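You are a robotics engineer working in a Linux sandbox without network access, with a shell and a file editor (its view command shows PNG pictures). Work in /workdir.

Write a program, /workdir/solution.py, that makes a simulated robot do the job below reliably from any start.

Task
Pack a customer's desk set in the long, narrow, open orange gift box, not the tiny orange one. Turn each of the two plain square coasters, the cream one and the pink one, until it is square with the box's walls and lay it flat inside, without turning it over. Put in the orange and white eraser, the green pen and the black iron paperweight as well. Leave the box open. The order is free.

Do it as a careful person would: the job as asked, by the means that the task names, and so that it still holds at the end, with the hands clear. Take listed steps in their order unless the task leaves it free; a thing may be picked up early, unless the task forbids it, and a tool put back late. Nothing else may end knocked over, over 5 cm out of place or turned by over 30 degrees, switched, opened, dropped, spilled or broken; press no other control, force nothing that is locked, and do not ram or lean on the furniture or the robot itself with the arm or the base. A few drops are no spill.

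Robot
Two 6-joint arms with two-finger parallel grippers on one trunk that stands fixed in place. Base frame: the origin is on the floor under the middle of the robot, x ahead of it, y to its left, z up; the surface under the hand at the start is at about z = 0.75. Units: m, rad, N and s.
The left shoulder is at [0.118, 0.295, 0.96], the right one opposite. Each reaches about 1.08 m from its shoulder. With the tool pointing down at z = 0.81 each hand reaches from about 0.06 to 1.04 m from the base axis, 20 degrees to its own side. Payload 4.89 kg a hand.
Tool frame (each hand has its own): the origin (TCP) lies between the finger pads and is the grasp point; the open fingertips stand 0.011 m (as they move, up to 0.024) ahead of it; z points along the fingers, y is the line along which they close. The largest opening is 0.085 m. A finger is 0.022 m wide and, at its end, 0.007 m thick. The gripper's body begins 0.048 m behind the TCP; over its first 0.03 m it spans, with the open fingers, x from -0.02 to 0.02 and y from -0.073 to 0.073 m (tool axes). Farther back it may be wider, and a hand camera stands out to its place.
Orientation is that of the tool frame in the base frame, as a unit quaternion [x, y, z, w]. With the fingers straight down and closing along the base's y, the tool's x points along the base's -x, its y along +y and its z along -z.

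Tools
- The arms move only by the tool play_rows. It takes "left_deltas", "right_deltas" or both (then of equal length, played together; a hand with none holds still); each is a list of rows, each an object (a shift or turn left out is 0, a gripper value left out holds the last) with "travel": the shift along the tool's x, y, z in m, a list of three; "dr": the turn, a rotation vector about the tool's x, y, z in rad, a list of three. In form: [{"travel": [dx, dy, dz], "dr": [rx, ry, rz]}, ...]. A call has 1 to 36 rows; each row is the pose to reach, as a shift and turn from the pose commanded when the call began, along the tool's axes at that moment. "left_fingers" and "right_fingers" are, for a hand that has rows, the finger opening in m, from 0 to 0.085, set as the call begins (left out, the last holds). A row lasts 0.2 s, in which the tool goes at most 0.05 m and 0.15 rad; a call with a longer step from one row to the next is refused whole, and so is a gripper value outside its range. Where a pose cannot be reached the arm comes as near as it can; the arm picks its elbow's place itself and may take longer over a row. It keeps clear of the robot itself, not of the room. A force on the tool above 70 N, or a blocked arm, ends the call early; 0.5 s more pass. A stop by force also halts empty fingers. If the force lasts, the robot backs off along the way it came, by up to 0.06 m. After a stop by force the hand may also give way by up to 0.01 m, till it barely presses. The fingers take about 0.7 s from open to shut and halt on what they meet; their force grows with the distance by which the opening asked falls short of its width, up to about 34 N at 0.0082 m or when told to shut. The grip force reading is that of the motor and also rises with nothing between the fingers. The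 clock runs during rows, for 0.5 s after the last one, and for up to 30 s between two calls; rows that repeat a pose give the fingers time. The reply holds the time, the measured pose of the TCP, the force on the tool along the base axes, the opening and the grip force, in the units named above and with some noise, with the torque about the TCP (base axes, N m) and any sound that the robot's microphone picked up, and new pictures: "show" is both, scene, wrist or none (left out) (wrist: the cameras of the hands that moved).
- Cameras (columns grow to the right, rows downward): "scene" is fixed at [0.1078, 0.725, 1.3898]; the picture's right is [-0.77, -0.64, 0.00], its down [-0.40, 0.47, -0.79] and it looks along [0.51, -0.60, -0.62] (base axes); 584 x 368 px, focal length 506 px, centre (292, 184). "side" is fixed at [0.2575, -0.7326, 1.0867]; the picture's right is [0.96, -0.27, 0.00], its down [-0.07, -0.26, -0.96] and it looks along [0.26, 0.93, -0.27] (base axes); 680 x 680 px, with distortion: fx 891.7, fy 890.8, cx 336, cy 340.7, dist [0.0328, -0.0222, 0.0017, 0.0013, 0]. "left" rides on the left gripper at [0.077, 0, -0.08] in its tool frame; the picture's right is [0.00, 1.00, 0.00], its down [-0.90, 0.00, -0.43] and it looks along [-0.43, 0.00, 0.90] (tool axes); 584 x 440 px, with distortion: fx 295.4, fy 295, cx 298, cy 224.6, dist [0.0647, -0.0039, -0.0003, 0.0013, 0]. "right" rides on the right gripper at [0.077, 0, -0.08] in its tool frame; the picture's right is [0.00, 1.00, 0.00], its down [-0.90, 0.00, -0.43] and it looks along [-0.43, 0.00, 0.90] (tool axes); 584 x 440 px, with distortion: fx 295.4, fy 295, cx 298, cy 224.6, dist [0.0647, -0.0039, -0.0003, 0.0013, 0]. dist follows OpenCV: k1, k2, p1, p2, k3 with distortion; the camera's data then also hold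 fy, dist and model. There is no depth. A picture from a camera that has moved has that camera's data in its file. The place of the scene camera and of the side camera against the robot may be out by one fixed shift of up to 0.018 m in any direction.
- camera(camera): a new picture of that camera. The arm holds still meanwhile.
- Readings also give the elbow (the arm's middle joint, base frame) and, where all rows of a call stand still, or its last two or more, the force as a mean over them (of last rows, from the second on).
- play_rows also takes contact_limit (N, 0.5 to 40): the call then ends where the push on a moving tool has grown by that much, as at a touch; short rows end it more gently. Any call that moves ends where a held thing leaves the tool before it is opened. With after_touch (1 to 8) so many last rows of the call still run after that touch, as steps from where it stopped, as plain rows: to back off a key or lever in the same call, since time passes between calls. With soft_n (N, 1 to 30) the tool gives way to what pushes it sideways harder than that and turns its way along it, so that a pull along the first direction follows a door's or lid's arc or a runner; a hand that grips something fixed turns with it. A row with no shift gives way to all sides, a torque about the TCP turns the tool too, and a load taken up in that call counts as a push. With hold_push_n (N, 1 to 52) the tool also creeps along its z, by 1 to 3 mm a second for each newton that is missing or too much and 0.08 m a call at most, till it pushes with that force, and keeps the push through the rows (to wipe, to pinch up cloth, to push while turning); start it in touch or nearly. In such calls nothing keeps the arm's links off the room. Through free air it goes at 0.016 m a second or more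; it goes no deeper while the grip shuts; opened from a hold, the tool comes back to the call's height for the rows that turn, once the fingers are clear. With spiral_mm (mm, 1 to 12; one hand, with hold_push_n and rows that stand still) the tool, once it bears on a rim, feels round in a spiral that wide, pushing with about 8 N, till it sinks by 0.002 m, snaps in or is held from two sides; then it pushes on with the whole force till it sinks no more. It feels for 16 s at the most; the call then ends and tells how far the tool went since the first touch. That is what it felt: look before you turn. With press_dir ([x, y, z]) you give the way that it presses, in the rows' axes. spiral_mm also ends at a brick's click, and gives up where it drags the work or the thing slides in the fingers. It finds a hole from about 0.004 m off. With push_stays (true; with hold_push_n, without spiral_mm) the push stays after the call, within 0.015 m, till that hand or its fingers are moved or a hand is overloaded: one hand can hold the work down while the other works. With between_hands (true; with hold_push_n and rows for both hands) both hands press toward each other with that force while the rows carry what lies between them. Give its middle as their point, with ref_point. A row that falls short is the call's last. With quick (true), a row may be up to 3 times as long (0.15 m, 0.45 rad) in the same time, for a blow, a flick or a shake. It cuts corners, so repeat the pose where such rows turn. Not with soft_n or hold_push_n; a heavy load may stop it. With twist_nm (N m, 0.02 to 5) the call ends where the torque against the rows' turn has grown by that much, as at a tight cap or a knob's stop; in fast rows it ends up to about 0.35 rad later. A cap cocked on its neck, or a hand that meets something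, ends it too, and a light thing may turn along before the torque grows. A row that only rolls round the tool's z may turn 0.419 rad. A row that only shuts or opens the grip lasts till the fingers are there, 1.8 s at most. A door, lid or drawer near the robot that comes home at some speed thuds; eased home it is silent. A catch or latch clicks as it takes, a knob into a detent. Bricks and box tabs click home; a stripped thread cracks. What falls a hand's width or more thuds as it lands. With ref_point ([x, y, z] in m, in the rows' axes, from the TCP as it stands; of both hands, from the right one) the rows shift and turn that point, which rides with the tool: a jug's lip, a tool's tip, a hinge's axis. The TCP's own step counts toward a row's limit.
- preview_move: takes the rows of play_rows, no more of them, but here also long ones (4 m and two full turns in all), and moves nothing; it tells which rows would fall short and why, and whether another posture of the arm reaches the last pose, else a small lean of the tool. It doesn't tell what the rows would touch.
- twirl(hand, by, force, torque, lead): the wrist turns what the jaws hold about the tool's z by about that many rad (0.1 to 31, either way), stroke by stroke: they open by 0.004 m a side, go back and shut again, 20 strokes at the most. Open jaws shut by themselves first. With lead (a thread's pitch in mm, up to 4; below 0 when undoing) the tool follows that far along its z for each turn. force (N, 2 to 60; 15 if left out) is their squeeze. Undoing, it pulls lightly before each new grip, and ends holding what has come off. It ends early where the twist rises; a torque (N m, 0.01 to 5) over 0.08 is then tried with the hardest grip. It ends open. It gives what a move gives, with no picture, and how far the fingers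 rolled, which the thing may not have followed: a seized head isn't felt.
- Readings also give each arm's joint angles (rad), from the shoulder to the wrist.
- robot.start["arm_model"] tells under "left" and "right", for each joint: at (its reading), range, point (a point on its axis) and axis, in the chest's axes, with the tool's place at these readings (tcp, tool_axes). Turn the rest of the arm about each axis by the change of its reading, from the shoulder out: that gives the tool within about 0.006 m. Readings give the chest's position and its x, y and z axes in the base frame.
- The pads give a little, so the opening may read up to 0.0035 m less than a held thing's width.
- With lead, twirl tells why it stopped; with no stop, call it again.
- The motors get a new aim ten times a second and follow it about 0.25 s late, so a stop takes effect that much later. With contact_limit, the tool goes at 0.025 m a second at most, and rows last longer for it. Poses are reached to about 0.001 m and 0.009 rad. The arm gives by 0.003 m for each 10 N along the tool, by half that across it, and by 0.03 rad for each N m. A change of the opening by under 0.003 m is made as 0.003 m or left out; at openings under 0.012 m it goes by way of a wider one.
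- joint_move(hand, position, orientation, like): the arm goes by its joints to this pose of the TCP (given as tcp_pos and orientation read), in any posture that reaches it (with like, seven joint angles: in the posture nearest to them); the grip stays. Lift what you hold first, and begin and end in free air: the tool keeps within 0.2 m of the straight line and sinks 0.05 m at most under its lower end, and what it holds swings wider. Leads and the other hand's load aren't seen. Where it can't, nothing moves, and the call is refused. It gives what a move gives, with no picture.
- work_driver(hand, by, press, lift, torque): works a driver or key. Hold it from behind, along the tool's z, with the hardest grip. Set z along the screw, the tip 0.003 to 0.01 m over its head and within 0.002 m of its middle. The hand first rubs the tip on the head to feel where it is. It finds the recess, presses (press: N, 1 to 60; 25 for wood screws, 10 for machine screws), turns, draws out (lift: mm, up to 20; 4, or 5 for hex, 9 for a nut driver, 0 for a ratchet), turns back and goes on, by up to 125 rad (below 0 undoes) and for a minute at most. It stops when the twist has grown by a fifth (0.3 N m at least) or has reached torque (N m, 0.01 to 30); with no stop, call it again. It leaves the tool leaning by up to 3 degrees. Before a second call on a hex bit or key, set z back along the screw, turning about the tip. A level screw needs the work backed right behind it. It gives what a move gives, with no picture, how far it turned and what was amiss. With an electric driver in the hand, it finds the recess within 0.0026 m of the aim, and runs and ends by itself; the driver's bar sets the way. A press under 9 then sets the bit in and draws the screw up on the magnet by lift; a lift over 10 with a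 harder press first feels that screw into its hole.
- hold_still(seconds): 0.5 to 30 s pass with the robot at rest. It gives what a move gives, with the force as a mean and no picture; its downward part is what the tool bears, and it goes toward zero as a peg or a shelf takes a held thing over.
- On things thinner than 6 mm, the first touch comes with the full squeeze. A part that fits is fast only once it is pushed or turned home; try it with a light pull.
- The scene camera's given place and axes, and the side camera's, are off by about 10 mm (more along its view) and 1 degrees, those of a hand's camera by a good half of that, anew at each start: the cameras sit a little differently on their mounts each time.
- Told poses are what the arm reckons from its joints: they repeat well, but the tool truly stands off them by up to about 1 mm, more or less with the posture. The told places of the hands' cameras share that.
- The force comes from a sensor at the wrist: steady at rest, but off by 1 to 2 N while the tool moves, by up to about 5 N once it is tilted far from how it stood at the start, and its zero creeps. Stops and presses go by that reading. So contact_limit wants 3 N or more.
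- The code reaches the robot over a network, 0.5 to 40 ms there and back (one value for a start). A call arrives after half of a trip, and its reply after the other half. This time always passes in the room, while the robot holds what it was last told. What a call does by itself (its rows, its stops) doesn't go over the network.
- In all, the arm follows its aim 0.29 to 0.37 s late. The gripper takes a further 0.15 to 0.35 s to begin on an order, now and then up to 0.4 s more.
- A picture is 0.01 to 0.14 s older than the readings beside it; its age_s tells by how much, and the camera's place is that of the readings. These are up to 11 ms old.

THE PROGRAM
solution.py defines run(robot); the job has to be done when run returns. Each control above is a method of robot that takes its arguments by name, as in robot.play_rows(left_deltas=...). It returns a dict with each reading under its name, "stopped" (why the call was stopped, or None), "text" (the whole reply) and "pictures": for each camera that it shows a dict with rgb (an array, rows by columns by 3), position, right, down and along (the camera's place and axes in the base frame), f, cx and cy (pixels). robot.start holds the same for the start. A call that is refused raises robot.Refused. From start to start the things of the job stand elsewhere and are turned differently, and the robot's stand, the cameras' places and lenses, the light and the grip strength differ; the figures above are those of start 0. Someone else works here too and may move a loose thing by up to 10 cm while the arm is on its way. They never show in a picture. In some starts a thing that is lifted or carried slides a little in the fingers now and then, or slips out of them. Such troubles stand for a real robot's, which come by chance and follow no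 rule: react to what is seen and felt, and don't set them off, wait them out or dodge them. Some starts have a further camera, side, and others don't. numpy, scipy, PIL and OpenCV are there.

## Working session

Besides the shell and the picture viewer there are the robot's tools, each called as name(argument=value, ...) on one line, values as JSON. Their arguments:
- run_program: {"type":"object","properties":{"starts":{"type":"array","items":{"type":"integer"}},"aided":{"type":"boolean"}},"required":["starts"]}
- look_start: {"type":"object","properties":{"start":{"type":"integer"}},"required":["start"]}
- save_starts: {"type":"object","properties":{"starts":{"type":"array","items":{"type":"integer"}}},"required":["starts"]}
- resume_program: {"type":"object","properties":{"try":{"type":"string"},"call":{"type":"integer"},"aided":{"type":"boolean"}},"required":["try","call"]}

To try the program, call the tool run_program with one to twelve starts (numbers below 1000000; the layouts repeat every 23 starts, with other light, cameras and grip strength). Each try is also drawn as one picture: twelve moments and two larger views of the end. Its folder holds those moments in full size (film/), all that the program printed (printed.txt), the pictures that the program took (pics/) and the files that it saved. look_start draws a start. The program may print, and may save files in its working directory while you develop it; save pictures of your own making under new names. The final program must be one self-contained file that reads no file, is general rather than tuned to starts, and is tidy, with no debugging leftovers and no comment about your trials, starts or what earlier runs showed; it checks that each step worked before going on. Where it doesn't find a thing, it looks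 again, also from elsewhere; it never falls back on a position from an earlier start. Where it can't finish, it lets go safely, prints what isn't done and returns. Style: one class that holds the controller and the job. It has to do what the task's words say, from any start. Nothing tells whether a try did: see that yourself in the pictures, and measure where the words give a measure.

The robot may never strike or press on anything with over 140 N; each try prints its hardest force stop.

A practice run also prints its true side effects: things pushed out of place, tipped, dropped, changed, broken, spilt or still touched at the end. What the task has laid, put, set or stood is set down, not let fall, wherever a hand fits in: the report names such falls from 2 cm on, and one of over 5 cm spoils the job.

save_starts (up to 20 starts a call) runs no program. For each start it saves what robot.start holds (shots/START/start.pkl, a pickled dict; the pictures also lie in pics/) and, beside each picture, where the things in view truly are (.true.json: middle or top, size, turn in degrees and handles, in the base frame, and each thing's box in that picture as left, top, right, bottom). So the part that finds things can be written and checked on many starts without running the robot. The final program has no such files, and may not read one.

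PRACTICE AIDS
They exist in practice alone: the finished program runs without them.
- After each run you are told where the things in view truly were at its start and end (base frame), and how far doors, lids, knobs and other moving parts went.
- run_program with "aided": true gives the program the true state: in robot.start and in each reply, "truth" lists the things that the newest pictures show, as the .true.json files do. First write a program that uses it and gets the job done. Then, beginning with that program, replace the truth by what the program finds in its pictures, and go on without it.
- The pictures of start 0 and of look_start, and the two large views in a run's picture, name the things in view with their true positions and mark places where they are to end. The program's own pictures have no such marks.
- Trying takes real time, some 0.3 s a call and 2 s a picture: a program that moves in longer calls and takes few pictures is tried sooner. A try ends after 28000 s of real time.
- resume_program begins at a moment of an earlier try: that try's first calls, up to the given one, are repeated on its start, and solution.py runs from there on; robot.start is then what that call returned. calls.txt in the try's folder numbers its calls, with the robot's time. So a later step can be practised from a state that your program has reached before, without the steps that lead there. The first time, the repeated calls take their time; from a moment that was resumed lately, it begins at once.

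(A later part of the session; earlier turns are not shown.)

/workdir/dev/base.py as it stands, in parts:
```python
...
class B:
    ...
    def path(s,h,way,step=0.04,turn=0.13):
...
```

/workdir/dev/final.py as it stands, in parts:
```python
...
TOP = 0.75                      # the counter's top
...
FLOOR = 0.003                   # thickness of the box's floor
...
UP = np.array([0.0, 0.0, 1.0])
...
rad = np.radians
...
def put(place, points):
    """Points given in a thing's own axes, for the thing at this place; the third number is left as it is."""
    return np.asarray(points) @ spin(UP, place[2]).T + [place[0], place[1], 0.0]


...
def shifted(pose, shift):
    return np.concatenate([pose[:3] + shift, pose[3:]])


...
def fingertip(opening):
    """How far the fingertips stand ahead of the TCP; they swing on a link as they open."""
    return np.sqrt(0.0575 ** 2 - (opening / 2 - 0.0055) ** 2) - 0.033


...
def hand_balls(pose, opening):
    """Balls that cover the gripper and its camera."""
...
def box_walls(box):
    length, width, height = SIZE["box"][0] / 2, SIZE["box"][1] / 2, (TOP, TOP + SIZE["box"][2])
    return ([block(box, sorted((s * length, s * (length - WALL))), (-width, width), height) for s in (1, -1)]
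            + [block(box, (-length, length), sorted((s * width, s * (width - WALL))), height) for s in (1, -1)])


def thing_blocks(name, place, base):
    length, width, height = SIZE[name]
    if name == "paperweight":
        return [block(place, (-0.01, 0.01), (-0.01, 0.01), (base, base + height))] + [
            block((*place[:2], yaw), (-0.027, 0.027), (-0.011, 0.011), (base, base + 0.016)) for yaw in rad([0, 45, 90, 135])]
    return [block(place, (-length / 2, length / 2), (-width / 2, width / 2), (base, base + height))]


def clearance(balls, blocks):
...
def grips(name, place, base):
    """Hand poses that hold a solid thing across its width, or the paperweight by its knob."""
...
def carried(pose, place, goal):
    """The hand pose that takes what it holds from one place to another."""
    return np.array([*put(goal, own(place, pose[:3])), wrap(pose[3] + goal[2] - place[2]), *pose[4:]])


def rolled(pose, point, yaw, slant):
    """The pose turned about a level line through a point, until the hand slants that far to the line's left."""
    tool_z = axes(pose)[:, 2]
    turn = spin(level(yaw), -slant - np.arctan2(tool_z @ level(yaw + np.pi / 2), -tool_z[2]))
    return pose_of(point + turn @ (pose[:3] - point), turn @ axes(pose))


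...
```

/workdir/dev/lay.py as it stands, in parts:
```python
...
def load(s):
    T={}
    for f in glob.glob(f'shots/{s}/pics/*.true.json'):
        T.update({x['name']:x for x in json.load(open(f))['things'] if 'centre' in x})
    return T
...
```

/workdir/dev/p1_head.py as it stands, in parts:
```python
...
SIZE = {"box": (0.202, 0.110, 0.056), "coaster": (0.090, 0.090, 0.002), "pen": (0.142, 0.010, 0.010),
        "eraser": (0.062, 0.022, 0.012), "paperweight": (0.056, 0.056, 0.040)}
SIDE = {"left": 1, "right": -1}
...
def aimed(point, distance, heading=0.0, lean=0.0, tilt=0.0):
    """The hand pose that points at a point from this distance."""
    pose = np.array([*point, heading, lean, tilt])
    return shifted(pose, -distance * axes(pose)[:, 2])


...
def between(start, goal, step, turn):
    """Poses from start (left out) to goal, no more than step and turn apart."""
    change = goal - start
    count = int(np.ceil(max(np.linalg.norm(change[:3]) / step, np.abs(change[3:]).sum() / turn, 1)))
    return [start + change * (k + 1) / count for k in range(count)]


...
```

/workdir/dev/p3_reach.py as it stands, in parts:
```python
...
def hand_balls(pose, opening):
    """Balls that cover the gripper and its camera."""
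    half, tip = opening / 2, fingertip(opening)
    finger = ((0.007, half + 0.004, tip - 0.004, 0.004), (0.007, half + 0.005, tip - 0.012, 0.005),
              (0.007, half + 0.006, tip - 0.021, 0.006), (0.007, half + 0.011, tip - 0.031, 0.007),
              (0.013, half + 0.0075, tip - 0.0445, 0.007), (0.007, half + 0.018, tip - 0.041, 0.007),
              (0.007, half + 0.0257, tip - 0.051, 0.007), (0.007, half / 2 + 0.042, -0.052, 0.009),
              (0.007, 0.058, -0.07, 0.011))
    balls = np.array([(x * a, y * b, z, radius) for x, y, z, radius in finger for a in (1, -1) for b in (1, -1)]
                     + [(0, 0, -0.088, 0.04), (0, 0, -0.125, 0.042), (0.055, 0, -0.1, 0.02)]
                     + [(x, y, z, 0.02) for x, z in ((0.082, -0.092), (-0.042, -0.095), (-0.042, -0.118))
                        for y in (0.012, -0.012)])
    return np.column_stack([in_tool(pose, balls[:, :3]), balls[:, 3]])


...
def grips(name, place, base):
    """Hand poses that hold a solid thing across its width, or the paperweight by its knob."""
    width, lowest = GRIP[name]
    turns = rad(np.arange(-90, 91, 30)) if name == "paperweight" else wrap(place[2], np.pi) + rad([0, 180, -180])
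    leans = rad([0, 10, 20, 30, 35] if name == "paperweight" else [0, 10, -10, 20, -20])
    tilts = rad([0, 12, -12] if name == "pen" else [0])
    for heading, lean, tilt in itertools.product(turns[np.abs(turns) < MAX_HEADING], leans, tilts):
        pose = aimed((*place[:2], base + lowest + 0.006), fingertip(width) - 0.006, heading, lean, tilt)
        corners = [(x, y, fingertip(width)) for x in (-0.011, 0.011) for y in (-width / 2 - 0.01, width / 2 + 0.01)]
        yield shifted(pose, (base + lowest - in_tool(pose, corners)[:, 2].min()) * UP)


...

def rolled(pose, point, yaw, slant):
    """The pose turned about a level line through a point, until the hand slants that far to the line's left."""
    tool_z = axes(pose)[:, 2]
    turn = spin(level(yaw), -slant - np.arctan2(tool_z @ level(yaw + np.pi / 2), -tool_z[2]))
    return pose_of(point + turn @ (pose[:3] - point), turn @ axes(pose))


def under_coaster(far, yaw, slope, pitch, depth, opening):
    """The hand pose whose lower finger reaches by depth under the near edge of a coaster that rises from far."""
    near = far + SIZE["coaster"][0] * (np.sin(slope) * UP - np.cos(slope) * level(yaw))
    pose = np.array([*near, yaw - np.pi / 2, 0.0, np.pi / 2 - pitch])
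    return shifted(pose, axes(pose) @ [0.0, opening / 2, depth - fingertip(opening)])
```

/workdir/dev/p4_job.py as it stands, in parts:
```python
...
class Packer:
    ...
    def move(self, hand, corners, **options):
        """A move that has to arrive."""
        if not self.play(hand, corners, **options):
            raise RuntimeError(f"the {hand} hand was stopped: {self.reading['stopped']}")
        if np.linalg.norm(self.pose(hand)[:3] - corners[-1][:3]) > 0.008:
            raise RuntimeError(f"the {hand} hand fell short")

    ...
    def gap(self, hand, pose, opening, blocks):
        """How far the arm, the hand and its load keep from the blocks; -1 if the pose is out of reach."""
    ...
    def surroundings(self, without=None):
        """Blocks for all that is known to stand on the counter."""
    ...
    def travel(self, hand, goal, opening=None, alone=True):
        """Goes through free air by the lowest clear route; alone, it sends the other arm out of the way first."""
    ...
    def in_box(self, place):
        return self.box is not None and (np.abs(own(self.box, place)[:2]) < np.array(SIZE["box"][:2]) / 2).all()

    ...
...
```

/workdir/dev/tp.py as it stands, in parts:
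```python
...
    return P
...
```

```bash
        self.play("right", arc, contact_limit=5)
        self.play("right", [shifted(self.pose("right"), -0.012 * level(yaw))], contact_limit=5)
        self.move("right", [shifted(self.pose("right"), 0.08 * UP)], contact_limit=8)

    def pack_coaster(self, below):
        """Lays a coaster in the box's far half, on those below it."""
        self.scoop(self.bring_to_edge())
        base = TOP + FLOOR + below * SIZE["coaster"][2]
        for _ in range(4):
            box = self.box
            self.travel("right", self.laying_pose(put(box, (0.09, 0.0, TOP + 0.072)), box[2]), alone=False)
            self.watch_coaster()
            if apart(box, self.box) < 0.015:
                break
        self.move("right", [self.laying_pose(put(self.box, (0.09, 0.0, TOP + 0.072)), self.box[2])], step=0.01)
        self.lower_coaster(put(self.box, (0.09, 0.0, base + 0.001)), self.box[2])
        self.look_at(self.box, 0.22)

    # ------------------------------------------------------------ the solid things

    def plan_transfer(self, name, spot, base):
        """The hand, grip and final pose that best take a thing to a spot on this base; None if there is none."""
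        place, (width, _), blocks, plans = self.loose[name], GRIP[name], self.surroundings(without=name), []
        boxed = self.in_box(spot)
        turns = rad([0, 180] if boxed and name != "paperweight" else np.arange(0, 360, 30))
        for hand, grip in itertools.product(SIDE, grips(name, place, TOP)):
            picking = min(self.gap(hand, aimed(grip[:3], back, *grip[3:]), opening, blocks)
                          for back, opening in ((0.0, width + 0.02), (0.1, OPEN)))
            for turn in turns if picking > 0.003 else ():
                plan = SimpleNamespace(hand=hand, grip=grip, place=place, turn=turn, roll=boxed and name == "pen")
                goal = self.setting_pose(plan, spot, base)
                if abs(goal[3]) < MAX_HEADING:
                    room = min(picking, *(self.gap(hand, shifted(goal, up * UP), width + 0.008, blocks) for up in (0, 0.03, 0.08)))
                    effort = 0.006 * np.abs(grip[4:]).sum() + 0.0005 * (abs(grip[3]) + abs(goal[3]))
                    plans += [(min(room, 0.01) - effort, plan)] if room > 0.003 else []
        return max(plans, key=lambda item: item[0])[1] if plans else None

    @staticmethod
    def setting_pose(plan, spot, base):
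        pose = shifted(carried(plan.grip, plan.place, spot + [0, 0, plan.turn]), (base - TOP) * UP)
        return rolled(pose, np.array([*spot[:2], base + 0.005]), spot[2], PEN_SLANT) if plan.roll else pose

    def pick(self, name, spot, base):
        """Picks a thing up for a spot and gives the plan; None, with empty hands, if no one hand does both."""
        for _ in range(5):
            plan = self.plan_transfer(name, spot, base)
            if plan is None:
                return None
            self.travel(plan.hand, aimed(plan.grip[:3], 0.1, *plan.grip[3:]), opening=OPEN)
            found = self.see(self.picture(plan.hand), name, around(plan.place, 0.14))
            place = self.loose[name] = found[0] if found else self.search(name, plan.place)
            turn = 0.0 if name == "paperweight" else wrap(place[2] - plan.place[2], np.pi)
            if found and apart(place, plan.place) < 0.012 and abs(turn) < rad(8):
                break
        else:
            raise RuntimeError(f"the {name} does not stay where it is seen")
        hand, width, place = plan.hand, GRIP[name][0], np.array([*place[:2], plan.place[2] + turn])
        plan.grip, plan.place = carried(plan.grip, plan.place, place), place
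        self.move(hand, [aimed(plan.grip[:3], 0.06, *plan.grip[3:])], step=0.01, opening=width + 0.018)
        self.move(hand, [plan.grip], contact_limit=5)
        self.fingers(hand, 0.0)
        if not width - 0.008 < self.opening(hand) < width + 0.005:
            raise RuntimeError(f"the fingers missed the {name}")
        corners = (put(place, cuboid(*SIZE[name])) + TOP * UP - plan.grip[:3]) @ axes(plan.grip)
        self.load = SimpleNamespace(hand=hand, name=name, corners=corners, origin=plan.grip)
        del self.loose[name]
        raised = shifted(plan.grip, 0.012 * UP)
        self.move(hand, [raised, aimed(raised[:3], 0.04, *raised[3:])], step=0.012)
        return plan

    def set_down(self, goal):
        """Lowers the load until it stands, lets go and draws the hand out."""
        hand = self.load.hand
        self.touch_down(hand, goal, 0.012, 0.012)
        self.move(hand, [shifted(self.pose(hand), 0.001 * UP)], opening=GRIP[self.load.name][0] + 0.008, rest=4)
        self.load = None
        self.move(hand, [shifted(self.pose(hand), 0.07 * UP)], contact_limit=8)

    def set_aside(self, name, keep_off=()):
        """Moves a thing to a bare spot that both arms reach, off the coasters' way to the edge."""
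        wish = put(self.front, (0.11, own(self.front, self.box)[1] + 0.3, 0.0))
        room = free_room(self.look_at(wish, 0.34), self.front[0], self.front, around(wish, 0.35))
        spots = put(self.front, grid((0.08, 0.32, wish[1] - 0.2, wish[1] + 0.35), 0.0, 0.01))
        spots = spots[room(spots) > SIZE[name][0] / 2 + 0.015]
        for coaster in keep_off:
            spots = spots[(np.abs(spots[:, 1] - coaster[1]) > 0.13) | (spots[:, 0] > coaster[0] + 0.13)]
        for spot in sorted(spots, key=lambda spot: apart(spot, wish))[:60:6]:
            plan = self.pick(name, spot, TOP)
            if plan:
                goal = self.setting_pose(plan, spot, TOP)
                self.travel(plan.hand, shifted(goal, 0.04 * UP))
                self.set_down(goal)
                self.loose[name] = spot + [0, 0, plan.turn]
                return
        raise RuntimeError(f"no hand can move the {name} to a bare spot")

    def pack_solid(self, name):
        """Sets a thing down at its spot in the box, by way of the counter if it takes both arms."""
        spot, base = np.array(SPOT[name][:3]), TOP + FLOOR + SPOT[name][3]
        if name not in self.loose:
            self.loose[name] = self.search(name)
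        plan = self.pick(name, within(self.box, spot), base)
        if plan is None:
            self.set_aside(name)
            plan = self.pick(name, within(self.box, spot), base)
        if plan is None:
            raise RuntimeError(f"no hand can take the {name} to the box")
        for _ in range(4):
            box = self.box
            self.travel(plan.hand, shifted(self.setting_pose(plan, within(box, spot), base), 0.07 * UP))
            found = find(self.picture(plan.hand), self.front[0], "box", around(box, 0.14))
            self.note_box(found[0][0] if found else self.see(self.look_at(box, 0.26, [plan.hand]), "box", around(box, 0.2))[0])
            if apart(box, self.box) < 0.015:
                break
        goal = self.setting_pose(plan, within(self.box, spot), base)
        self.move(plan.hand, [shifted(goal, 0.07 * UP)], step=0.01)
        self.set_down(goal)
        self.packed[name] = spot
        self.look_at(self.box, 0.22, [plan.hand])

    # ------------------------------------------------------------ the whole

    def let_go(self):
        for hand in SIDE:
            if self.pose(hand)[2] < TOP + 0.13:
                self.play(hand, [shifted(self.pose(hand), 0.06 * UP)], step=0.01)
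        self.load = None

    def run(self):
        self.survey()
        steps = [("first coaster", lambda: self.pack_coaster(0)), ("second coaster", lambda: self.pack_coaster(1))]
        steps += [(name, lambda name=name: self.pack_solid(name)) for name in GRIP]
        for title, step in steps:
            for _ in range(2):
                try:
                    step()
                    break
                except (RuntimeError, self.robot.Refused) as trouble:
                    print(f"{title}: {trouble}")
                    self.let_go()
        for hand in SIDE:
            self.park(hand)


def run(robot):
    Packer(robot).run()
E
python3 - <<'E'
s=open('/workdir/dev/p1_head.py').read()
s=s.replace('''rad = np.radians
''','''rad = np.radians

OPEN = 0.085
MAX_HEADING = rad(105)          # keeps the camera from swinging round toward the stock
PRESS_OPENING = 0.036           # of the fingers that slide a coaster
EDGE_DEPTH = 0.015              # how far inside the edge a coaster's middle is brought
SCOOP_PITCH = rad(45)
PEN_SLANT = rad(20)             # away from the wall that the pen is laid along
# The width that the fingers hold, and how high over the thing's foot they end.
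GRIP = {"paperweight": (0.02, 0.022), "eraser": (0.022, 0.003), "pen": (0.01, 0.0015)}
# Places in the box, and the height over its floor.
SPOT = {"paperweight": (-0.058, 0.013, 0.0, 0.0), "eraser": (0.038, 0.012, rad(90), 0.004), "pen": (0.0, -0.031, 0.0, 0.004)}
# Room left for the boxed stock: from how far behind the edge, to how far left of the gift box, and how high.
STOCK = ((0.22, 0.18, 0.075), (0.245, 0.15, 0.145), (0.0, -0.15, 0.06), (0.15, -0.3, 0.155))
# The points on the counter that each camera is aimed at first: x, y, distance, and heading, lean, tilt in degrees.
SURVEY = {"left": ((0.62, 0.4, 0.36, 0, 0, 0), (0.68, 0.4, 0.27, 55, 15, 0), (0.68, 0.4, 0.27, -55, 0, 0),
                   (0.7, 0.3, 0.3, 0, 25, 0), (0.6, 0.4, 0.27, 0, -15, -20), (0.52, 0.25, 0.33, 0, 0, 15)),
          "right": ((0.55, -0.25, 0.36, 0, 0, 0), (0.55, 0.0, 0.36, 0, 0, 0), (0.66, 0.05, 0.28, 60, 10, 0),
                    (0.66, 0.0, 0.28, -50, 0, 0), (0.7, 0.05, 0.3, 0, 25, 0), (0.62, 0.0, 0.28, 0, -10, 20))}
''')
open('/workdir/dev/p1_head.py','w').write(s)
E
cat > dev/p9_dev.py <<'E'


import pickle, sys, traceback
np.set_printoptions(precision=4, suppress=True, linewidth=200)
LOG = open("log.txt", "w")
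TN = {"box": ["small persimmon gift box"], "coaster": ["cream pulp coaster", "pink pulp coaster"], "pen": ["pen"], "eraser": ["eraser"], "paperweight": ["iron paperweight"]}
def log(*a): print(*a, file=LOG, flush=True)
class Spy:
    def __init__(s, r): s.r = r; s.start = r.start; s.Refused = r.Refused; s.n = 0; s.T = {}; s.now = {}
    def __getattr__(s, name):
        def call(**k):
            s.n += 1
            out = getattr(s.r, name)(**k)
            if name == "camera":
                t = out.get("truth") or []
                t = t.get("things", t) if isinstance(t, dict) else t
                s.now = {x["name"]: x for x in t if "centre" in x}; s.T.update(s.now)
                log("  #%d camera" % s.n, k["camera"], *["%s%s y%d t%d" % (n.split()[0 if "coaster" in n else -1], s.now[n]["centre"], s.now[n]["yaw"], s.now[n]["tilt"]) for v in TN.values() for n in v if n in s.now and s.seen.get(n) != (s.now[n]["centre"], s.now[n]["yaw"], s.now[n]["tilt"])])
                s.seen.update({n: (t["centre"], t["yaw"], t["tilt"]) for n, t in s.now.items()})
            else:
                h = "left" if "left_deltas" in k else "right"
                p = pose_of(out[h + "_tcp_pos"], Rotation.from_quat(out[h + "_orientation"]).as_matrix())
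                log("  #%d %s %s %s t%.0f" % (s.n, sys._getframe(2).f_code.co_name + "<" + sys._getframe(3).f_code.co_name, h[0], len(k.get(h + "_deltas", [])), out["t"]), {a: b for a, b in k.items() if "deltas" not in a} or "", p[:3], np.degrees(p[3:]).round(0), "F", out[h + "_ft_force"], "w", out[h + "_width"], "g", out[h + "_grip_force"], out["stopped"] or "", [l for l in out["text"].split("\n") if "sound" in l or "hear" in l] or "")
            return out
        return call
Spy.seen = {}
VIEWS = []
def run(robot):
    spy = Spy(robot); P = Packer(spy); g = globals()
    def traced(name):
        f = getattr(P, name)
        def w(*a, **k):
            log(">", name, *[x for x in a if isinstance(x, (str, int, float, np.ndarray))])
            try: r = f(*a, **k)
            except Exception as e: log("!!", name, repr(e)); raise
            if name == "picture": VIEWS.append(dict(n=spy.n, hand=a[0], pose=r.pose, opening=r.opening, told=r.told, lens=r.lens, dist=r.dist, truth=spy.now, other=P.pose("left" if a[0] == "right" else "right"), box=P.box))
            elif r is not None: log("<", name, str(r).replace("\n", " ")[:420])
            if name == "watch_coaster": log("   inhand", P.load.place, "box", P.box)
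            return r
        setattr(P, name, w)
    for n in ("pack_coaster pack_solid set_aside pick set_down slide scoop watch_coaster lower_coaster search plan_slide let_go picture look_in_box square_up").split():
        if hasattr(P, n): traced(n)
    f0, s0, c0 = find, settle, calibrate
    def find2(view, edge, name, area, base=TOP):
        r = f0(view, edge, name, area, base)
        def e(p):
            t = min((spy.now[n] for n in TN[name] if n in spy.now), key=lambda t: apart(p, t["centre"]), default=None)
            return "" if t is None else "err(%.1f %.1f %.1f)" % (*(1000 * (p[:2] - t["centre"][:2])), wrap(np.degrees(p[2]) - t["yaw"], {"coaster": 90, "paperweight": 1e-3}.get(name, 180)))
        log("   find", name, *["%s q%.2f %s" % (p, q, e(p)) for p, q in r]); return r
    def cal2(*a):
        r = c0(*a); log("   calibrate", r); return r
    g.update(find=find2, calibrate=cal2)
    try: P.run()
    except Exception: log(traceback.format_exc()); print(traceback.format_exc()[-600:])
    pickle.dump((VIEWS, P.mounts, P.front), open("views.pkl", "wb"))
E
cat > dev/build.sh <<'E'
cd /workdir; cat dev/p1_head.py dev/p2_vision.py dev/p3_reach.py dev/p4_job.py > dev/final.py
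if [ "$1" = final ]; then cp dev/final.py solution.py; else cat dev/final.py dev/p9_dev.py > solution.py; fi
python3 -m py_compile solution.py
E
sh dev/build.sh
cat > dev/tp.py <<'E'
import sys,pickle,time; sys.path.insert(0,'dev')
from final import *
import kin
np.set_printoptions(precision=3, suppress=True, linewidth=160)
# survey poses against the recorded ones
D,T=pickle.load(open('runs/005_start0/data.pkl','rb'))
cal=[d for d in D if d['tag']=='cal']
for d,(x,y,dist,*a) in zip(cal,SURVEY['left']+SURVEY['right']):
    print(np.abs(pose_of(*d['pose'])-aimed((x,y,TOP),dist,*rad(a))).max().round(3),arm_balls(d['h'],pose_of(*d['pose'])) is not None,end='; ')
print()
rng=np.random.default_rng(0); bad=0
for i in range(2000):
    h=['left','right'][i%2]; p=np.array([rng.uniform(.3,.9),rng.uniform(-.6,.6),rng.uniform(.76,1.1),*rng.uniform(-1,1,3)*[1.8,.6,.8]])
    a=arm_balls(h,p); k=kin.ik(h,p[:3],axes(p))
    ok=k is not None and .4<k[0][3]<2.75 and abs(k[0][4]-1.8)<2.8 and abs(k[0][6])<2.9 and abs(np.cos(k[0][5]))<.96
    bad+=(a is not None)!=ok
    if ok and a is not None: assert np.allclose(a[8,:3],k[1][1][1],atol=1e-6)
    assert np.allclose(pose_of(p[:3],axes(p)),p)
print('bad',bad)
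def mk(e,T):
    P=Packer(SimpleNamespace(start={})); P.front=np.array([e,0,0]); wide=(-2,2)
    P.fixed=[block((0,0,0),(-0.15,0.15),(-0.52,0.52),(0.7,0.8)),block(P.front,(DEPTH-0.005,1.0),wide,(TOP,2.0)),block(P.front,(DEPTH-SHELF_OUT-0.004,1.0),wide,(TOP+SHELF_UP,2.0))]
    pl=lambda n:np.array([*T[n]['centre'][:2],rad(T[n]['yaw'])])
    P.note_box(pl('small persimmon gift box')); P.loose={k:pl(n) for k,n in (('paperweight','iron paperweight'),('eraser','eraser'),('pen','pen'))}
    P.fixed+=[block(P.front,(x,1.0),(-2.0,P.box[1]+l),(TOP,TOP+h)) for x,l,h in STOCK]
    return P
L=pickle.load(open('dev/lay.pkl','rb')); L[12]=(0.412,pickle.load(open('runs/005_start12/data.pkl','rb'))[1]); L[12]=(L[12][1]['large persimmon gift box lid']['centre'][0]-0.328,L[12][1])
for s,(e,T) in sorted(L.items()):
    P=mk(e,T); t=time.time(); far=put(P.box,(0.09,0,TOP+FLOOR)); B=P.surroundings()
    g=min(P.gap('right',under_coaster(far,P.box[2],rad(35-29*k),rad(45+25*k),.016-.012*k,.03),.03,B) for k in np.linspace(0,1,6))
    o='%2d az%4d lay %.3f scoop %s'%(s,np.degrees(P.box[2]),g,''.join('.x'[not P.can_scoop(np.array([e+.015,P.box[1]+y,0]))] for y in np.arange(.1,.6,.05)))
    for n in GRIP:
        sp=np.array(SPOT[n][:3]); base=TOP+FLOOR+SPOT[n][3]; pl=P.plan_transfer(n,within(P.box,sp),base); tag=''
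        if pl is None:
            tag='R'; spot=np.array([e+.11,P.box[1]+.3,0]); p1=P.plan_transfer(n,spot,TOP)
            if p1: P.loose[n]=spot+[0,0,p1.turn]; pl=P.plan_transfer(n,within(P.box,sp),base); tag+=p1.hand[0]
        if pl is None: o+=' | %s NONE %s'%(n[:3],tag); continue
        goal=P.setting_pose(pl,within(P.box,sp),base)
        o+=' | %s %s%s %s %.3f'%(n[:3],tag,pl.hand[0],np.degrees(pl.grip[3:]).round().astype(int),P.gap(pl.hand,goal,GRIP[n][0]+.008,P.surroundings(n)))
        del P.loose[n]; P.packed[n]=sp
    print(o,'%.1fs'%(time.time()-t))
E
python3 dev/tp.py
```

```text
0.001 True; 0.006 True; 0.004 True; 0.005 True; 0.047 True; 0.002 True; 0.0 True; 0.0 True; 0.002 True; 0.003 True; 0.003 True; 0.028 True; 
bad 3
 0 az  48 lay 0.023 scoop .......... | pap l [0 0 0] 0.008 | era l [65  0  0] 0.012 | pen l [-9 10 12] 0.003 0.9s
 1 az  87 lay 0.023 scoop x......... | pap l [0 0 0] 0.008 | era l [64  0  0] 0.012 | pen l [ 17 -10  12] 0.003 0.8s
 2 az 122 lay 0.023 scoop ......x... | pap l [ 0 10  0] 0.009 | era l [7 0 0] 0.012 | pen l [ -6 -10 -12] 0.003 0.9s
 3 az  92 lay 0.023 scoop x........x | pap r [30 20  0] 0.007 | era l [57  0  0] 0.012 | pen r [ 84 -10 -12] 0.003 0.6s
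 4 az  71 lay 0.023 scoop .......... | pap Rll [ 0 10  0] 0.008 | era l [9 0 0] 0.012 | pen l [  8 -10  12] 0.003 1.3s
 5 az   3 lay 0.023 scoop .......x.. | pap l [ 0 10  0] 0.008 | era l [-62   0   0] 0.012 | pen l [  1 -10  12] 0.003 0.8s
 6 az  96 lay 0.023 scoop x......... | pap l [ 0 10  0] 0.008 | era l [14  0  0] 0.012 | pen l [  4 -10 -12] 0.003 0.5s
 7 az  60 lay 0.023 scoop .......... | pap l [ 0 10  0] 0.008 | era l [-54   0   0] 0.012 | pen l [-37 -10  12] 0.003 0.4s
 8 az 109 lay 0.023 scoop x......... | pap l [ 0 30  0] 0.007 | era l [-75   0   0] 0.012 | pen l [ 86 -10 -12] 0.003 0.5s
 9 az  61 lay 0.023 scoop .......... | pap l [ 0 10  0] 0.007 | era l [62  0  0] 0.012 | pen l [10 10 12] 0.003 0.5s
10 az 133 lay 0.023 scoop .......... | pap l [ 0 10  0] 0.011 | era l [-21   0   0] 0.012 | pen l [ 34 -10 -12] 0.003 0.7s
11 az 113 lay 0.023 scoop .......x.. | pap l [ 0 20  0] 0.013 | era l [-26   0   0] 0.012 | pen l [-22 -10 -12] 0.003 0.4s
12 az  27 lay 0.023 scoop x........x | pap l [0 0 0] 0.007 | era l [69  0  0] 0.012 | pen NONE R 1.1s
13 az  98 lay 0.023 scoop .......x.. | pap l [ 0 30  0] 0.008 | era l [-52   0   0] 0.012 | pen r [ -5 -10 -12] 0.003 0.4s
14 az  89 lay 0.023 scoop .......... | pap r [30 20  0] 0.008 | era r [68  0  0] 0.012 | pen l [-12 -10  12] 0.003 0.5s
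15 az  17 lay 0.023 scoop .......... | pap l [ 0 10  0] 0.009 | era r [-17   0   0] 0.012 | pen l [ 7 10 12] 0.003 0.4s
16 az  62 lay 0.023 scoop .......... | pap Rll [ 0 10  0] 0.008 | era l [68  0  0] 0.012 | pen l [51 10 12] 0.003 1.5s
17 az  97 lay 0.023 scoop .......... | pap l [ 0 20  0] 0.006 | era l [-64   0   0] 0.012 | pen l [-18 -10 -12] 0.003 0.3s
18 az 112 lay 0.023 scoop ......xxx. | pap l [ 0 10  0] 0.010 | era l [-2  0  0] 0.012 | pen l [-75 -10 -12] 0.003 1.2s
19 az  75 lay 0.023 scoop .........x | pap l [ 0 20  0] 0.006 | era r [74  0  0] 0.012 | pen l [ 27 -10  12] 0.003 0.4s
20 az  54 lay 0.023 scoop ......xx.. | pap l [0 0 0] 0.008 | era l [-37   0   0] 0.012 | pen l [ 79 -10  12] 0.003 1.0s
21 az  39 lay 0.023 scoop .......... | pap l [0 0 0] 0.008 | era l [-90   0   0] 0.012 | pen l [  2 -10  12] 0.003 0.7s
22 az 103 lay 0.023 scoop x......... | pap l [ 0 10  0] 0.007 | era l [-81   0   0] 0.012 | pen l [ 84 -10 -12] 0.003 1.2s
```

```bash
cd /workdir; cat > dev/tq.py <<'E'
import sys,pickle,time; sys.path.insert(0,'dev')
from final import *
np.set_printoptions(precision=3, suppress=True, linewidth=160)
box=np.zeros(3); W=box_walls(box)
for sl in (15,20,25,30):
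  for v in (-.025,-.028,-.031,-.034):
    g=next(grips('pen',np.zeros(3),TOP)); spot=np.array([0,v,0]); base=TOP+.007
    p=rolled(shifted(carried(g,np.zeros(3),spot),.007*UP),np.array([0,v,base+.005]),0,rad(sl))
    f=lambda B:min(clearance(hand_balls(shifted(p,u*UP),.018),B) for u in (0,.01,.02,.03,.05))
    print(sl,v,'walls %.4f eraser %.4f pw %.4f'%(f(W),f(thing_blocks('eraser',SPOT['eraser'],base)),f(thing_blocks('paperweight',SPOT['paperweight'],base))),'low %.4f'%(min(hand_balls(p,.018)[:,2]-hand_balls(p,.018)[:,3])-TOP-FLOOR))
T=pickle.load(open('runs/005_start12/data.pkl','rb'))[1]
for n in ('pen','small persimmon gift box','large persimmon gift box lid','iron paperweight'): print(n,T[n]['centre'],T[n]['yaw'])
E
python3 dev/tq.py
```

```text
15 -0.025 walls 0.0027 eraser 0.0149 pw 0.0192 low 0.0022
15 -0.028 walls -0.0003 eraser 0.0149 pw 0.0194 low 0.0022
15 -0.031 walls -0.0033 eraser 0.0149 pw 0.0200 low 0.0022
15 -0.034 walls -0.0063 eraser 0.0149 pw 0.0209 low 0.0022
20 -0.025 walls 0.0024 eraser 0.0145 pw 0.0183 low 0.0011
20 -0.028 walls 0.0035 eraser 0.0145 pw 0.0184 low 0.0011
20 -0.031 walls 0.0005 eraser 0.0145 pw 0.0188 low 0.0011
20 -0.034 walls -0.0025 eraser 0.0145 pw 0.0195 low 0.0011
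25 -0.025 walls -0.0051 eraser 0.0142 pw 0.0176 low 0.0001
25 -0.028 walls -0.0025 eraser 0.0142 pw 0.0176 low 0.0001
25 -0.031 walls 0.0003 eraser 0.0142 pw 0.0178 low 0.0001
25 -0.034 walls 0.0015 eraser 0.0142 pw 0.0184 low 0.0001
30 -0.025 walls -0.0098 eraser 0.0140 pw 0.0172 low -0.0010
30 -0.028 walls -0.0068 eraser 0.0140 pw 0.0172 low -0.0010
30 -0.031 walls -0.0038 eraser 0.0140 pw 0.0172 low -0.0010
30 -0.034 walls -0.0021 eraser 0.0140 pw 0.0173 low -0.0010
pen [0.807, 0.273, 0.755] -90.0
small persimmon gift box [0.506, -0.312, 0.778] 27.0
large persimmon gift box lid [0.74, -0.305, 0.794] -89.0
iron paperweight [0.558, 0.003, 0.77] -130.0
```

```bash
cd /workdir; cat > dev/tq.py <<'E'
import sys,pickle,time; sys.path.insert(0,'dev')
from final import *
from scipy.optimize import differential_evolution
np.set_printoptions(precision=4, suppress=True, linewidth=160)
box=np.zeros(3); W=box_walls(box); base=TOP+.007
def body(n,p):
    if n=='pw': return np.array([[*p[:2],base+.007,.028]])
    if n=='pen': return np.column_stack([put(p,[(a,0,base+.005) for a in np.linspace(-.066,.066,19)]),np.full(19,.0055)])
    return np.column_stack([put(p,[(a,b,base+.006) for a in np.linspace(-.029,.029,9) for b in(-.009,.009)]),np.full(18,.002)])
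def bb(a,b): return (np.linalg.norm(a[:,None,:3]-b[:,:3],axis=2)-a[:,3:]-b[:,3]).min()
def parts(x,ends,order,off):
    pw=np.array([*x[:2],0]); er=x[2:5]; pen=x[5:8]; B={'pw':body('pw',pw),'er':body('er',er),'pen':body('pen',pen)}
    g=next(grips('pen',np.zeros(3),TOP)); g[0]+=off
    p=rolled(shifted(carried(g,np.zeros(3),pen),.007*UP),np.array([*pen[:2],base+.005]),pen[2],x[8])
    w=.062 if ends else .022
    e=np.array([*er[:2],base+.003+fingertip(w),er[2]+(np.pi/2 if ends else 0),0,0])
    H={'pen':np.vstack([hand_balls(shifted(p,u*UP),.016)[:36] for u in(0,.012,.025)]),'er':np.vstack([hand_balls(shifted(e,u*UP),w+.006)[:36] for u in(0,.012,.025)])}
    c={k+'-wall':clearance(v,W) for k,v in B.items()}; c.update({k+'H-wall':clearance(v,W) for k,v in H.items()})
    for a,b in itertools.combinations(order,2):
        c[a+'-'+b]=bb(B[a],B[b])
        if b in H and a!='pw': c[a+'-'+b+'H']=bb(B[a],H[b])
    return c
for ends,order,off in ((0,('er','pen','pw'),0),(0,('pen','er','pw'),0),(1,('er','pen','pw'),0),(1,('pen','er','pw'),0)):
    r=differential_evolution(lambda x:-min(parts(x,ends,order,off).values()),[(-.069,-.04),(0,.023),(-.02,.07),(-.035,.035),(0,np.pi),(-.025,.025),(-.035,.02),(-.6,.6),(0,.4)],popsize=10,maxiter=130,seed=1,polish=False,tol=0.01)
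    print(ends,order,r.x,{k:round(1000*v,1) for k,v in parts(r.x,ends,order,off).items()},flush=True)
E
time python3 dev/tq.py | sed 's/np.float64//g'
```

```text
0 ('er', 'pen', 'pw') [-0.0573  0.0163  0.0565  0.0006  2.5807 -0.0188 -0.0226  0.0323  0.2835] {'pw-wall': (6.7), 'er-wall': (9.1), 'pen-wall': (6.8), 'penH-wall': (6.7), 'erH-wall': (7.1), 'er-pen': (6.8), 'er-penH': (35.2), 'er-pw': (54.9), 'pen-pw': (6.7)}
0 ('pen', 'er', 'pw') [-0.0615  0.0074 -0.0158  0.0135  1.5734  0.0212 -0.022   0.2601  0.2891] {'pw-wall': (7.5), 'er-wall': (6.4), 'pen-wall': (6.5), 'penH-wall': (6.4), 'erH-wall': (17.4), 'pen-er': (6.5), 'pen-erH': (23.3), 'pen-pw': (16.6), 'er-pw': (6.7)}
1 ('er', 'pen', 'pw') [-0.0529  0.0103  0.0161  0.0226  3.1401  0.016  -0.0167  0.2474  0.2361] {'pw-wall': (12.7), 'er-wall': (17.3), 'pen-wall': (11.6), 'penH-wall': (8.3), 'erH-wall': (8.3), 'er-pen': (14.8), 'er-penH': (8.4), 'er-pw': (10.1), 'pen-pw': (9.7)}
1 ('pen', 'er', 'pw') [-0.0591  0.0132  0.0086  0.018   0.0759  0.0173 -0.0127  0.241   0.2026] {'pw-wall': (9.8), 'er-wall': (19.8), 'pen-wall': (10.1), 'penH-wall': (9.7), 'erH-wall': (9.8), 'pen-er': (11.1), 'pen-erH': (9.7), 'pen-pw': (9.9), 'er-pw': (9.8)}
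real	0m48.014s
user	0m46.395s
sys	0m0.111s
```

```bash
cd /workdir; python3 - <<'E'
s=open('dev/tq.py').read()
s=s.replace("c[a+'-'+b]=bb(B[a],B[b])","c[a+'-'+b]=bb(B[a],B[b])+.003").replace("    return c\n","    c['end']=clearance(B['pen'],W[:2])-.012\n    return c\n")
s=s.replace("((0,('er','pen','pw'),0),(0,('pen','er','pw'),0),(1,('er','pen','pw'),0),(1,('pen','er','pw'),0))","((0,('pw','er','pen'),0),(0,('pw','er','pen'),1e-6),(0,('pw','er','pen'),2e-6))").replace("seed=1","seed=int(off*1e6)").replace("maxiter=130","maxiter=250")
open('dev/tq.py','w').write(s)
E
time python3 dev/tq.py | sed 's/np.float64//g'
```

```text
0 ('pw', 'er', 'pen') [-0.0591  0.0131  0.0482 -0.0014  0.7767 -0.005  -0.0004  0.5613  0.0449] {'pw-wall': (9.9), 'er-wall': (19.9), 'pen-wall': (9.9), 'penH-wall': (10.5), 'erH-wall': (9.9), 'pw-er': (58.1), 'pw-pen': (9.8), 'er-pen': (10.5), 'er-penH': (10.3), 'end': (18.6)}
0 ('pw', 'er', 'pen') [-0.0419  0.0165  0.0425  0.0129  2.0832 -0.0069 -0.0231 -0.0699  0.2906] {'pw-wall': (6.5), 'er-wall': (6.4), 'pen-wall': (17.8), 'penH-wall': (6.3), 'erH-wall': (6.6), 'pw-er': (37.7), 'pw-pen': (6.6), 'er-pen': (6.3), 'er-penH': (28.5), 'end': (6.8)}
0 ('pw', 'er', 'pen') [-0.0589  0.0131  0.0479 -0.0016  0.7784 -0.0044 -0.0001  0.5661  0.0169] {'pw-wall': (9.9), 'er-wall': (20.1), 'pen-wall': (10.0), 'penH-wall': (11.4), 'erH-wall': (10.1), 'pw-er': (57.8), 'pw-pen': (9.9), 'er-pen': (10.5), 'er-penH': (9.9), 'end': (19.3)}
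real	0m34.642s
user	0m34.465s
sys	0m0.071s
```

```bash
cd /workdir; python3 - <<'E'
import re
s=open('dev/p1_head.py').read()
s=s.replace('''PEN_SLANT = rad(20)             # away from the wall that the pen is laid along
''','')
s=s.replace('''SPOT = {"paperweight": (-0.058, 0.013, 0.0, 0.0), "eraser": (0.038, 0.012, rad(90), 0.004), "pen": (0.0, -0.031, 0.0, 0.004)}''',
'''SPOT = {"paperweight": (-0.059, 0.013, 0.0, 0.0), "eraser": (0.048, -0.002, rad(44), 0.004),
        "pen": (-0.004, 0.0, rad(32), 0.004)}''')
open('dev/p1_head.py','w').write(s)
s=open('dev/p3_reach.py').read()
a=s.index('def rolled'); b=s.index('def under_coaster')
s=s[:a]+'''def approach(name, grip, back):
    """The poses on the way to a grip, first the one to look from; back keeps them clear of the shelves."""
    over = SIZE[name][2] - GRIP[name][1] + 0.005
    return [aimed(grip[:3] - [x, 0, 0], distance, *grip[3:]) for distance, x in ((0.1, back), (over, back), (over, 0))]


'''+s[b:]
s=s.replace("(0.007, 0.058, -0.07, 0.011))","(0.007, 0.057 + 0.06 * opening, -0.063 - 0.28 * opening, 0.009))")
s=s.replace("rad([0, 12, -12] if","rad([0, 7, -7] if")
open('dev/p3_reach.py','w').write(s)
s=open('dev/p4_job.py').read()
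a=s.index('        boxed = self.in_box(spot)'); b=s.index('    def pick(')
s=s[:a]+'''        turns = rad([0, 180] if self.in_box(spot) and name != "paperweight" else np.arange(0, 360, 30))
        for hand, grip, back in itertools.product(SIDE, grips(name, place, TOP), (0.0, 0.045)):
            look, *poses = approach(name, grip, back)
            picking = min(self.gap(hand, look, OPEN, blocks), *(self.gap(hand, pose, width + 0.018, blocks) for pose in (*poses, grip)))
            for turn in turns if picking > 0.003 else ():
                plan = SimpleNamespace(hand=hand, grip=grip, back=back, place=place, turn=turn)
                goal = self.setting_pose(plan, spot, base)
                if abs(goal[3]) < MAX_HEADING:
                    room = min(picking, *(self.gap(hand, shifted(goal, up * UP), width + 0.007, blocks) for up in (0, 0.02, 0.07)))
                    effort = 0.006 * abs(grip[4]) + 0.03 * (abs(grip[5]) + back) + 0.0005 * (abs(grip[3]) + abs(goal[3]))
                    plans += [(min(room, 0.009) - effort, plan)] if room > 0.003 else []
        return max(plans, key=lambda item: item[0])[1] if plans else None

    @staticmethod
    def setting_pose(plan, spot, base):
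        return shifted(carried(plan.grip, plan.place, spot + [0, 0, plan.turn]), (base - TOP) * UP)

'''+s[b:]
s=s.replace("self.travel(plan.hand, aimed(plan.grip[:3], 0.1, *plan.grip[3:]), opening=OPEN)","self.travel(plan.hand, approach(name, plan.grip, plan.back)[0], opening=OPEN)")
s=s.replace('''        self.move(hand, [aimed(plan.grip[:3], 0.06, *plan.grip[3:])], step=0.01, opening=width + 0.018)
        self.move(hand, [plan.grip], contact_limit=5)
''','''        way = approach(name, plan.grip, plan.back)
        self.move(hand, way[:1], opening=width + 0.018, rest=3)
        self.move(hand, [*way[1:], plan.grip], contact_limit=5)
''')
s=s.replace('''        raised = shifted(plan.grip, 0.012 * UP)
        self.move(hand, [raised, aimed(raised[:3], 0.04, *raised[3:])], step=0.012)
''','''        self.move(hand, [way[2], way[1], (way[0] + 2 * way[1]) / 3], step=0.012)
''')
s=s.replace("GRIP[self.load.name][0] + 0.008","GRIP[self.load.name][0] + 0.007")
open('dev/p4_job.py','w').write(s)
s=open('dev/p1_head.py').read()
s=s.replace('''    change = goal - start
    count = int(np.ceil(max(np.linalg.norm(change[:3]) / step, np.abs(change[3:]).sum() / turn, 1)))''','''    change = goal - start
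    count = int(np.ceil(max(np.linalg.norm(change[:3]) / step, np.abs(change[3:]).sum() / turn, 1)))''')
open('dev/p1_head.py','w').write(s)
E
sh dev/build.sh; python3 dev/tp.py | tail -23 | cut -c1-10,38-
```

```text
 0 az  48 | pap l [0 0 0] 0.008 | era l [65  0  0] 0.009 | pen l [-9  0  0] 0.007 1.8s
 1 az  87 | pap l [0 0 0] 0.007 | era l [64  0  0] 0.009 | pen l [17  0  0] 0.007 1.6s
 2 az 122 | pap l [ 0 10  0] 0.009 | era l [7 0 0] 0.009 | pen l [-6  0  0] 0.007 2.1s
 3 az  92 | pap l [ 0 10  0] 0.005 | era l [57  0  0] 0.009 | pen l [84  0  0] 0.007 1.3s
 4 az  71 | pap Rll [ 0 10  0] 0.008 | era l [9 0 0] 0.009 | pen l [8 0 0] 0.007 3.0s
 5 az   3 | pap l [ 0 10  0] 0.007 | era l [-62   0   0] 0.009 | pen l [1 0 0] 0.007 1.6s
 6 az  96 | pap l [ 0 10  0] 0.008 | era l [14  0  0] 0.009 | pen l [4 0 0] 0.007 1.1s
 7 az  60 | pap l [ 0 10  0] 0.007 | era l [-54   0   0] 0.009 | pen l [-37   0   0] 0.007 1.1s
 8 az 109 | pap l [ 0 30  0] 0.007 | era l [-75   0   0] 0.009 | pen l [86  0  0] 0.007 1.1s
 9 az  61 | pap l [ 0 10  0] 0.007 | era l [62  0  0] 0.009 | pen l [10  0  0] 0.007 1.2s
10 az 133 | pap l [ 0 10  0] 0.010 | era l [-21   0   0] 0.009 | pen l [34  0  0] 0.007 1.4s
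11 az 113 | pap l [ 0 10  0] 0.010 | era l [-26   0   0] 0.009 | pen l [-22   0   0] 0.007 1.0s
12 az  27 | pap l [0 0 0] 0.007 | era l [69  0  0] 0.009 | pen NONE R 2.6s
13 az  98 | pap l [ 0 30  0] 0.008 | era l [-52   0   0] 0.009 | pen l [-5  0  0] 0.007 0.8s
14 az  89 | pap r [30 20  0] 0.008 | era r [68  0  0] 0.009 | pen r [-12   0   0] 0.007 1.1s
15 az  17 | pap l [ 0 10  0] 0.008 | era r [-17   0   0] 0.009 | pen l [ 7 10 -7] 0.007 1.0s
16 az  62 | pap Rll [ 0 10  0] 0.008 | era l [68  0  0] 0.009 | pen l [51  0  0] 0.007 3.3s
17 az  97 | pap l [ 0 20  0] 0.005 | era l [-64   0   0] 0.009 | pen l [-18   0   0] 0.007 0.8s
18 az 112 | pap l [ 0 10  0] 0.010 | era l [-2  0  0] 0.009 | pen l [-75   0   0] 0.007 2.6s
19 az  75 | pap l [ 0 20  0] 0.006 | era r [74  0  0] 0.009 | pen r [27  0  0] 0.007 1.1s
20 az  54 | pap l [0 0 0] 0.007 | era l [-37   0   0] 0.009 | pen l [79  0  0] 0.007 2.6s
21 az  39 | pap l [0 0 0] 0.008 | era l [-90   0   0] 0.009 | pen l [2 0 0] 0.007 1.7s
22 az 103 | pap l [ 0 10  0] 0.007 | era l [-81   0   0] 0.009 | pen l [84  0  0] 0.007 2.7s
```

```bash
cd /workdir; cat > dev/tq.py <<'E'
import sys; sys.path.insert(0,'dev')
exec(open('dev/tp.py').read().split('# survey')[0]); src=open('dev/tp.py').read(); exec(src[src.index('def mk'):src.index('for s,(e,T)')])
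P=mk(*L[12]); B=P.surroundings('pen')
for g in grips('pen',P.loose['pen'],TOP):
    if g[4]==0:
        for h in SIDE:
            w=approach('pen',g,.045)+[g]
            print(h,np.degrees(g[3:]).round(),[ [round(P.gap(h,p,o,[b]),3) for b in B[1:3]] for p,o in zip(w,(OPEN,.028,.028,.028))])
E
python3 dev/tq.py | sed 's/np.float64//g'; cat dev/shelf.py | head -30
```

```text
left [-90.   0.   0.] [[(0.06), (0.003)], [(0.067), (0.014)], [(0.022), (-0.012)], [(0.022), (-0.012)]]
right [-90.   0.   0.] [[-1.0, -1.0], [-1.0, -1.0], [-1.0, -1.0], [-1.0, -1.0]]
left [-90.   0.   7.] [[(0.08), (0.023)], [(0.08), (0.023)], [(0.035), (-0.006)], [(0.034), (0.007)]]
right [-90.   0.   7.] [[-1.0, -1.0], [-1.0, -1.0], [-1.0, -1.0], [-1.0, -1.0]]
left [-90.   0.  -7.] [[(0.039), (-0.018)], [(0.054), (-0.003)], [(0.009), (-0.048)], [(0.011), (-0.046)]]
right [-90.   0.  -7.] [[-1.0, -1.0], [-1.0, -1.0], [-1.0, -1.0], [-1.0, -1.0]]
left [90.  0.  0.] [[(0.06), (0.003)], [(0.067), (0.014)], [(0.022), (-0.012)], [(0.022), (-0.012)]]
right [90.  0.  0.] [[-1.0, -1.0], [-1.0, -1.0], [-1.0, -1.0], [-1.0, -1.0]]
left [90.  0.  7.] [[(0.039), (-0.018)], [(0.054), (-0.003)], [(0.009), (-0.048)], [(0.011), (-0.046)]]
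right [90.  0.  7.] [[-1.0, -1.0], [-1.0, -1.0], [-1.0, -1.0], [-1.0, -1.0]]
left [90.  0. -7.] [[(0.08), (0.023)], [(0.08), (0.023)], [(0.035), (-0.006)], [(0.034), (0.007)]]
right [90.  0. -7.] [[-1.0, -1.0], [-1.0, -1.0], [-1.0, -1.0], [-1.0, -1.0]]
import sys; sys.path.insert(0,'dev')
from cal1 import *; from tile import tile
out=[]
MO={}
for s in (0,12,13,14):
    D,T=pickle.load(open(f'runs/005_start{s}/data.pkl','rb'))
    for h,y in (('left',(0.05,0.75)),('right',(-0.4,0.4))):
        MO[s,h]=calibrate([View(d['pic']) for d in D if d['h']==h and d['tag']=='cal'],*y,verbose=False)
pickle.dump(MO,open('dev/mo.pkl','wb'))
acc=0
xs=np.arange(0.86,0.98,0.0002); zs=np.arange(0.92,0.74,-0.0002); X,Zz=np.meshgrid(xs,zs)
for s,dy,dx in ((0,0,0),(13,-.05,0),(14,-.15,0),(12,-.1,-.05)):
    D,T=pickle.load(open(f'runs/005_start{s}/data.pkl','rb'))
    for d in D:
        if d['h']!='left': continue
        v=View(d['pic'],MO[s,'left']); g=np.log(v.rgb.mean(2).astype(np.float32)+10)
        ang=np.arange(-0.2,1.5,0.001); prof=[]
        for y in np.arange(0.25,0.5,0.01)+dy:
            t=(0.91+dx-v.p[0])/np.maximum(np.sin(ang),.2)
            P=np.column_stack([v.p[0]+t*np.sin(ang),np.full_like(ang,y),v.p[2]-t*np.cos(ang)]); px=v.project(P).astype(np.float32)
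            q=cv2.remap(g,px[None],None,cv2.INTER_LINEAR,borderValue=np.nan)[0]; q[q<np.log(45)]=np.nan; prof.append(np.gradient(q))
        import warnings; warnings.simplefilter('ignore')
        pr=np.nan_to_num(abs(np.nanmedian(prof,0))); pr=np.minimum(pr,0.04)**2
        acc=acc+np.interp(np.arctan2(X+dx-v.p[0],v.p[2]-Zz),ang,pr)
im=cv2.applyColorMap((acc/acc.max()*255).astype(np.uint8),cv2.COLORMAP_INFERNO)
for x in np.arange(0.86,0.98,0.02): cv2.putText(im,'%.2f'%x,(int((x-.86)/.0002),15),0,.5,(0,255,0)); cv2.line(im,(int((x-.86)/.0002),0),(int((x-.86)/.0002),900),(0,90,0))
for z in np.arange(0.76,0.92,0.02): cv2.putText(im,'%.2f'%z,(0,int((.92-z)/.0002)),0,.5,(0,255,0)); cv2.line(im,(0,int((.92-z)/.0002)),(600,int((.92-z)/.0002)),(0,90,0))
sd=cv2.imread('shots/0/pics/000_side.png')[100:400,440:680]
cv2.imwrite('dev/v.jpg',np.hstack([im[:900],cv2.resize(sd,(720,900),interpolation=cv2.INTER_CUBIC)]))
```

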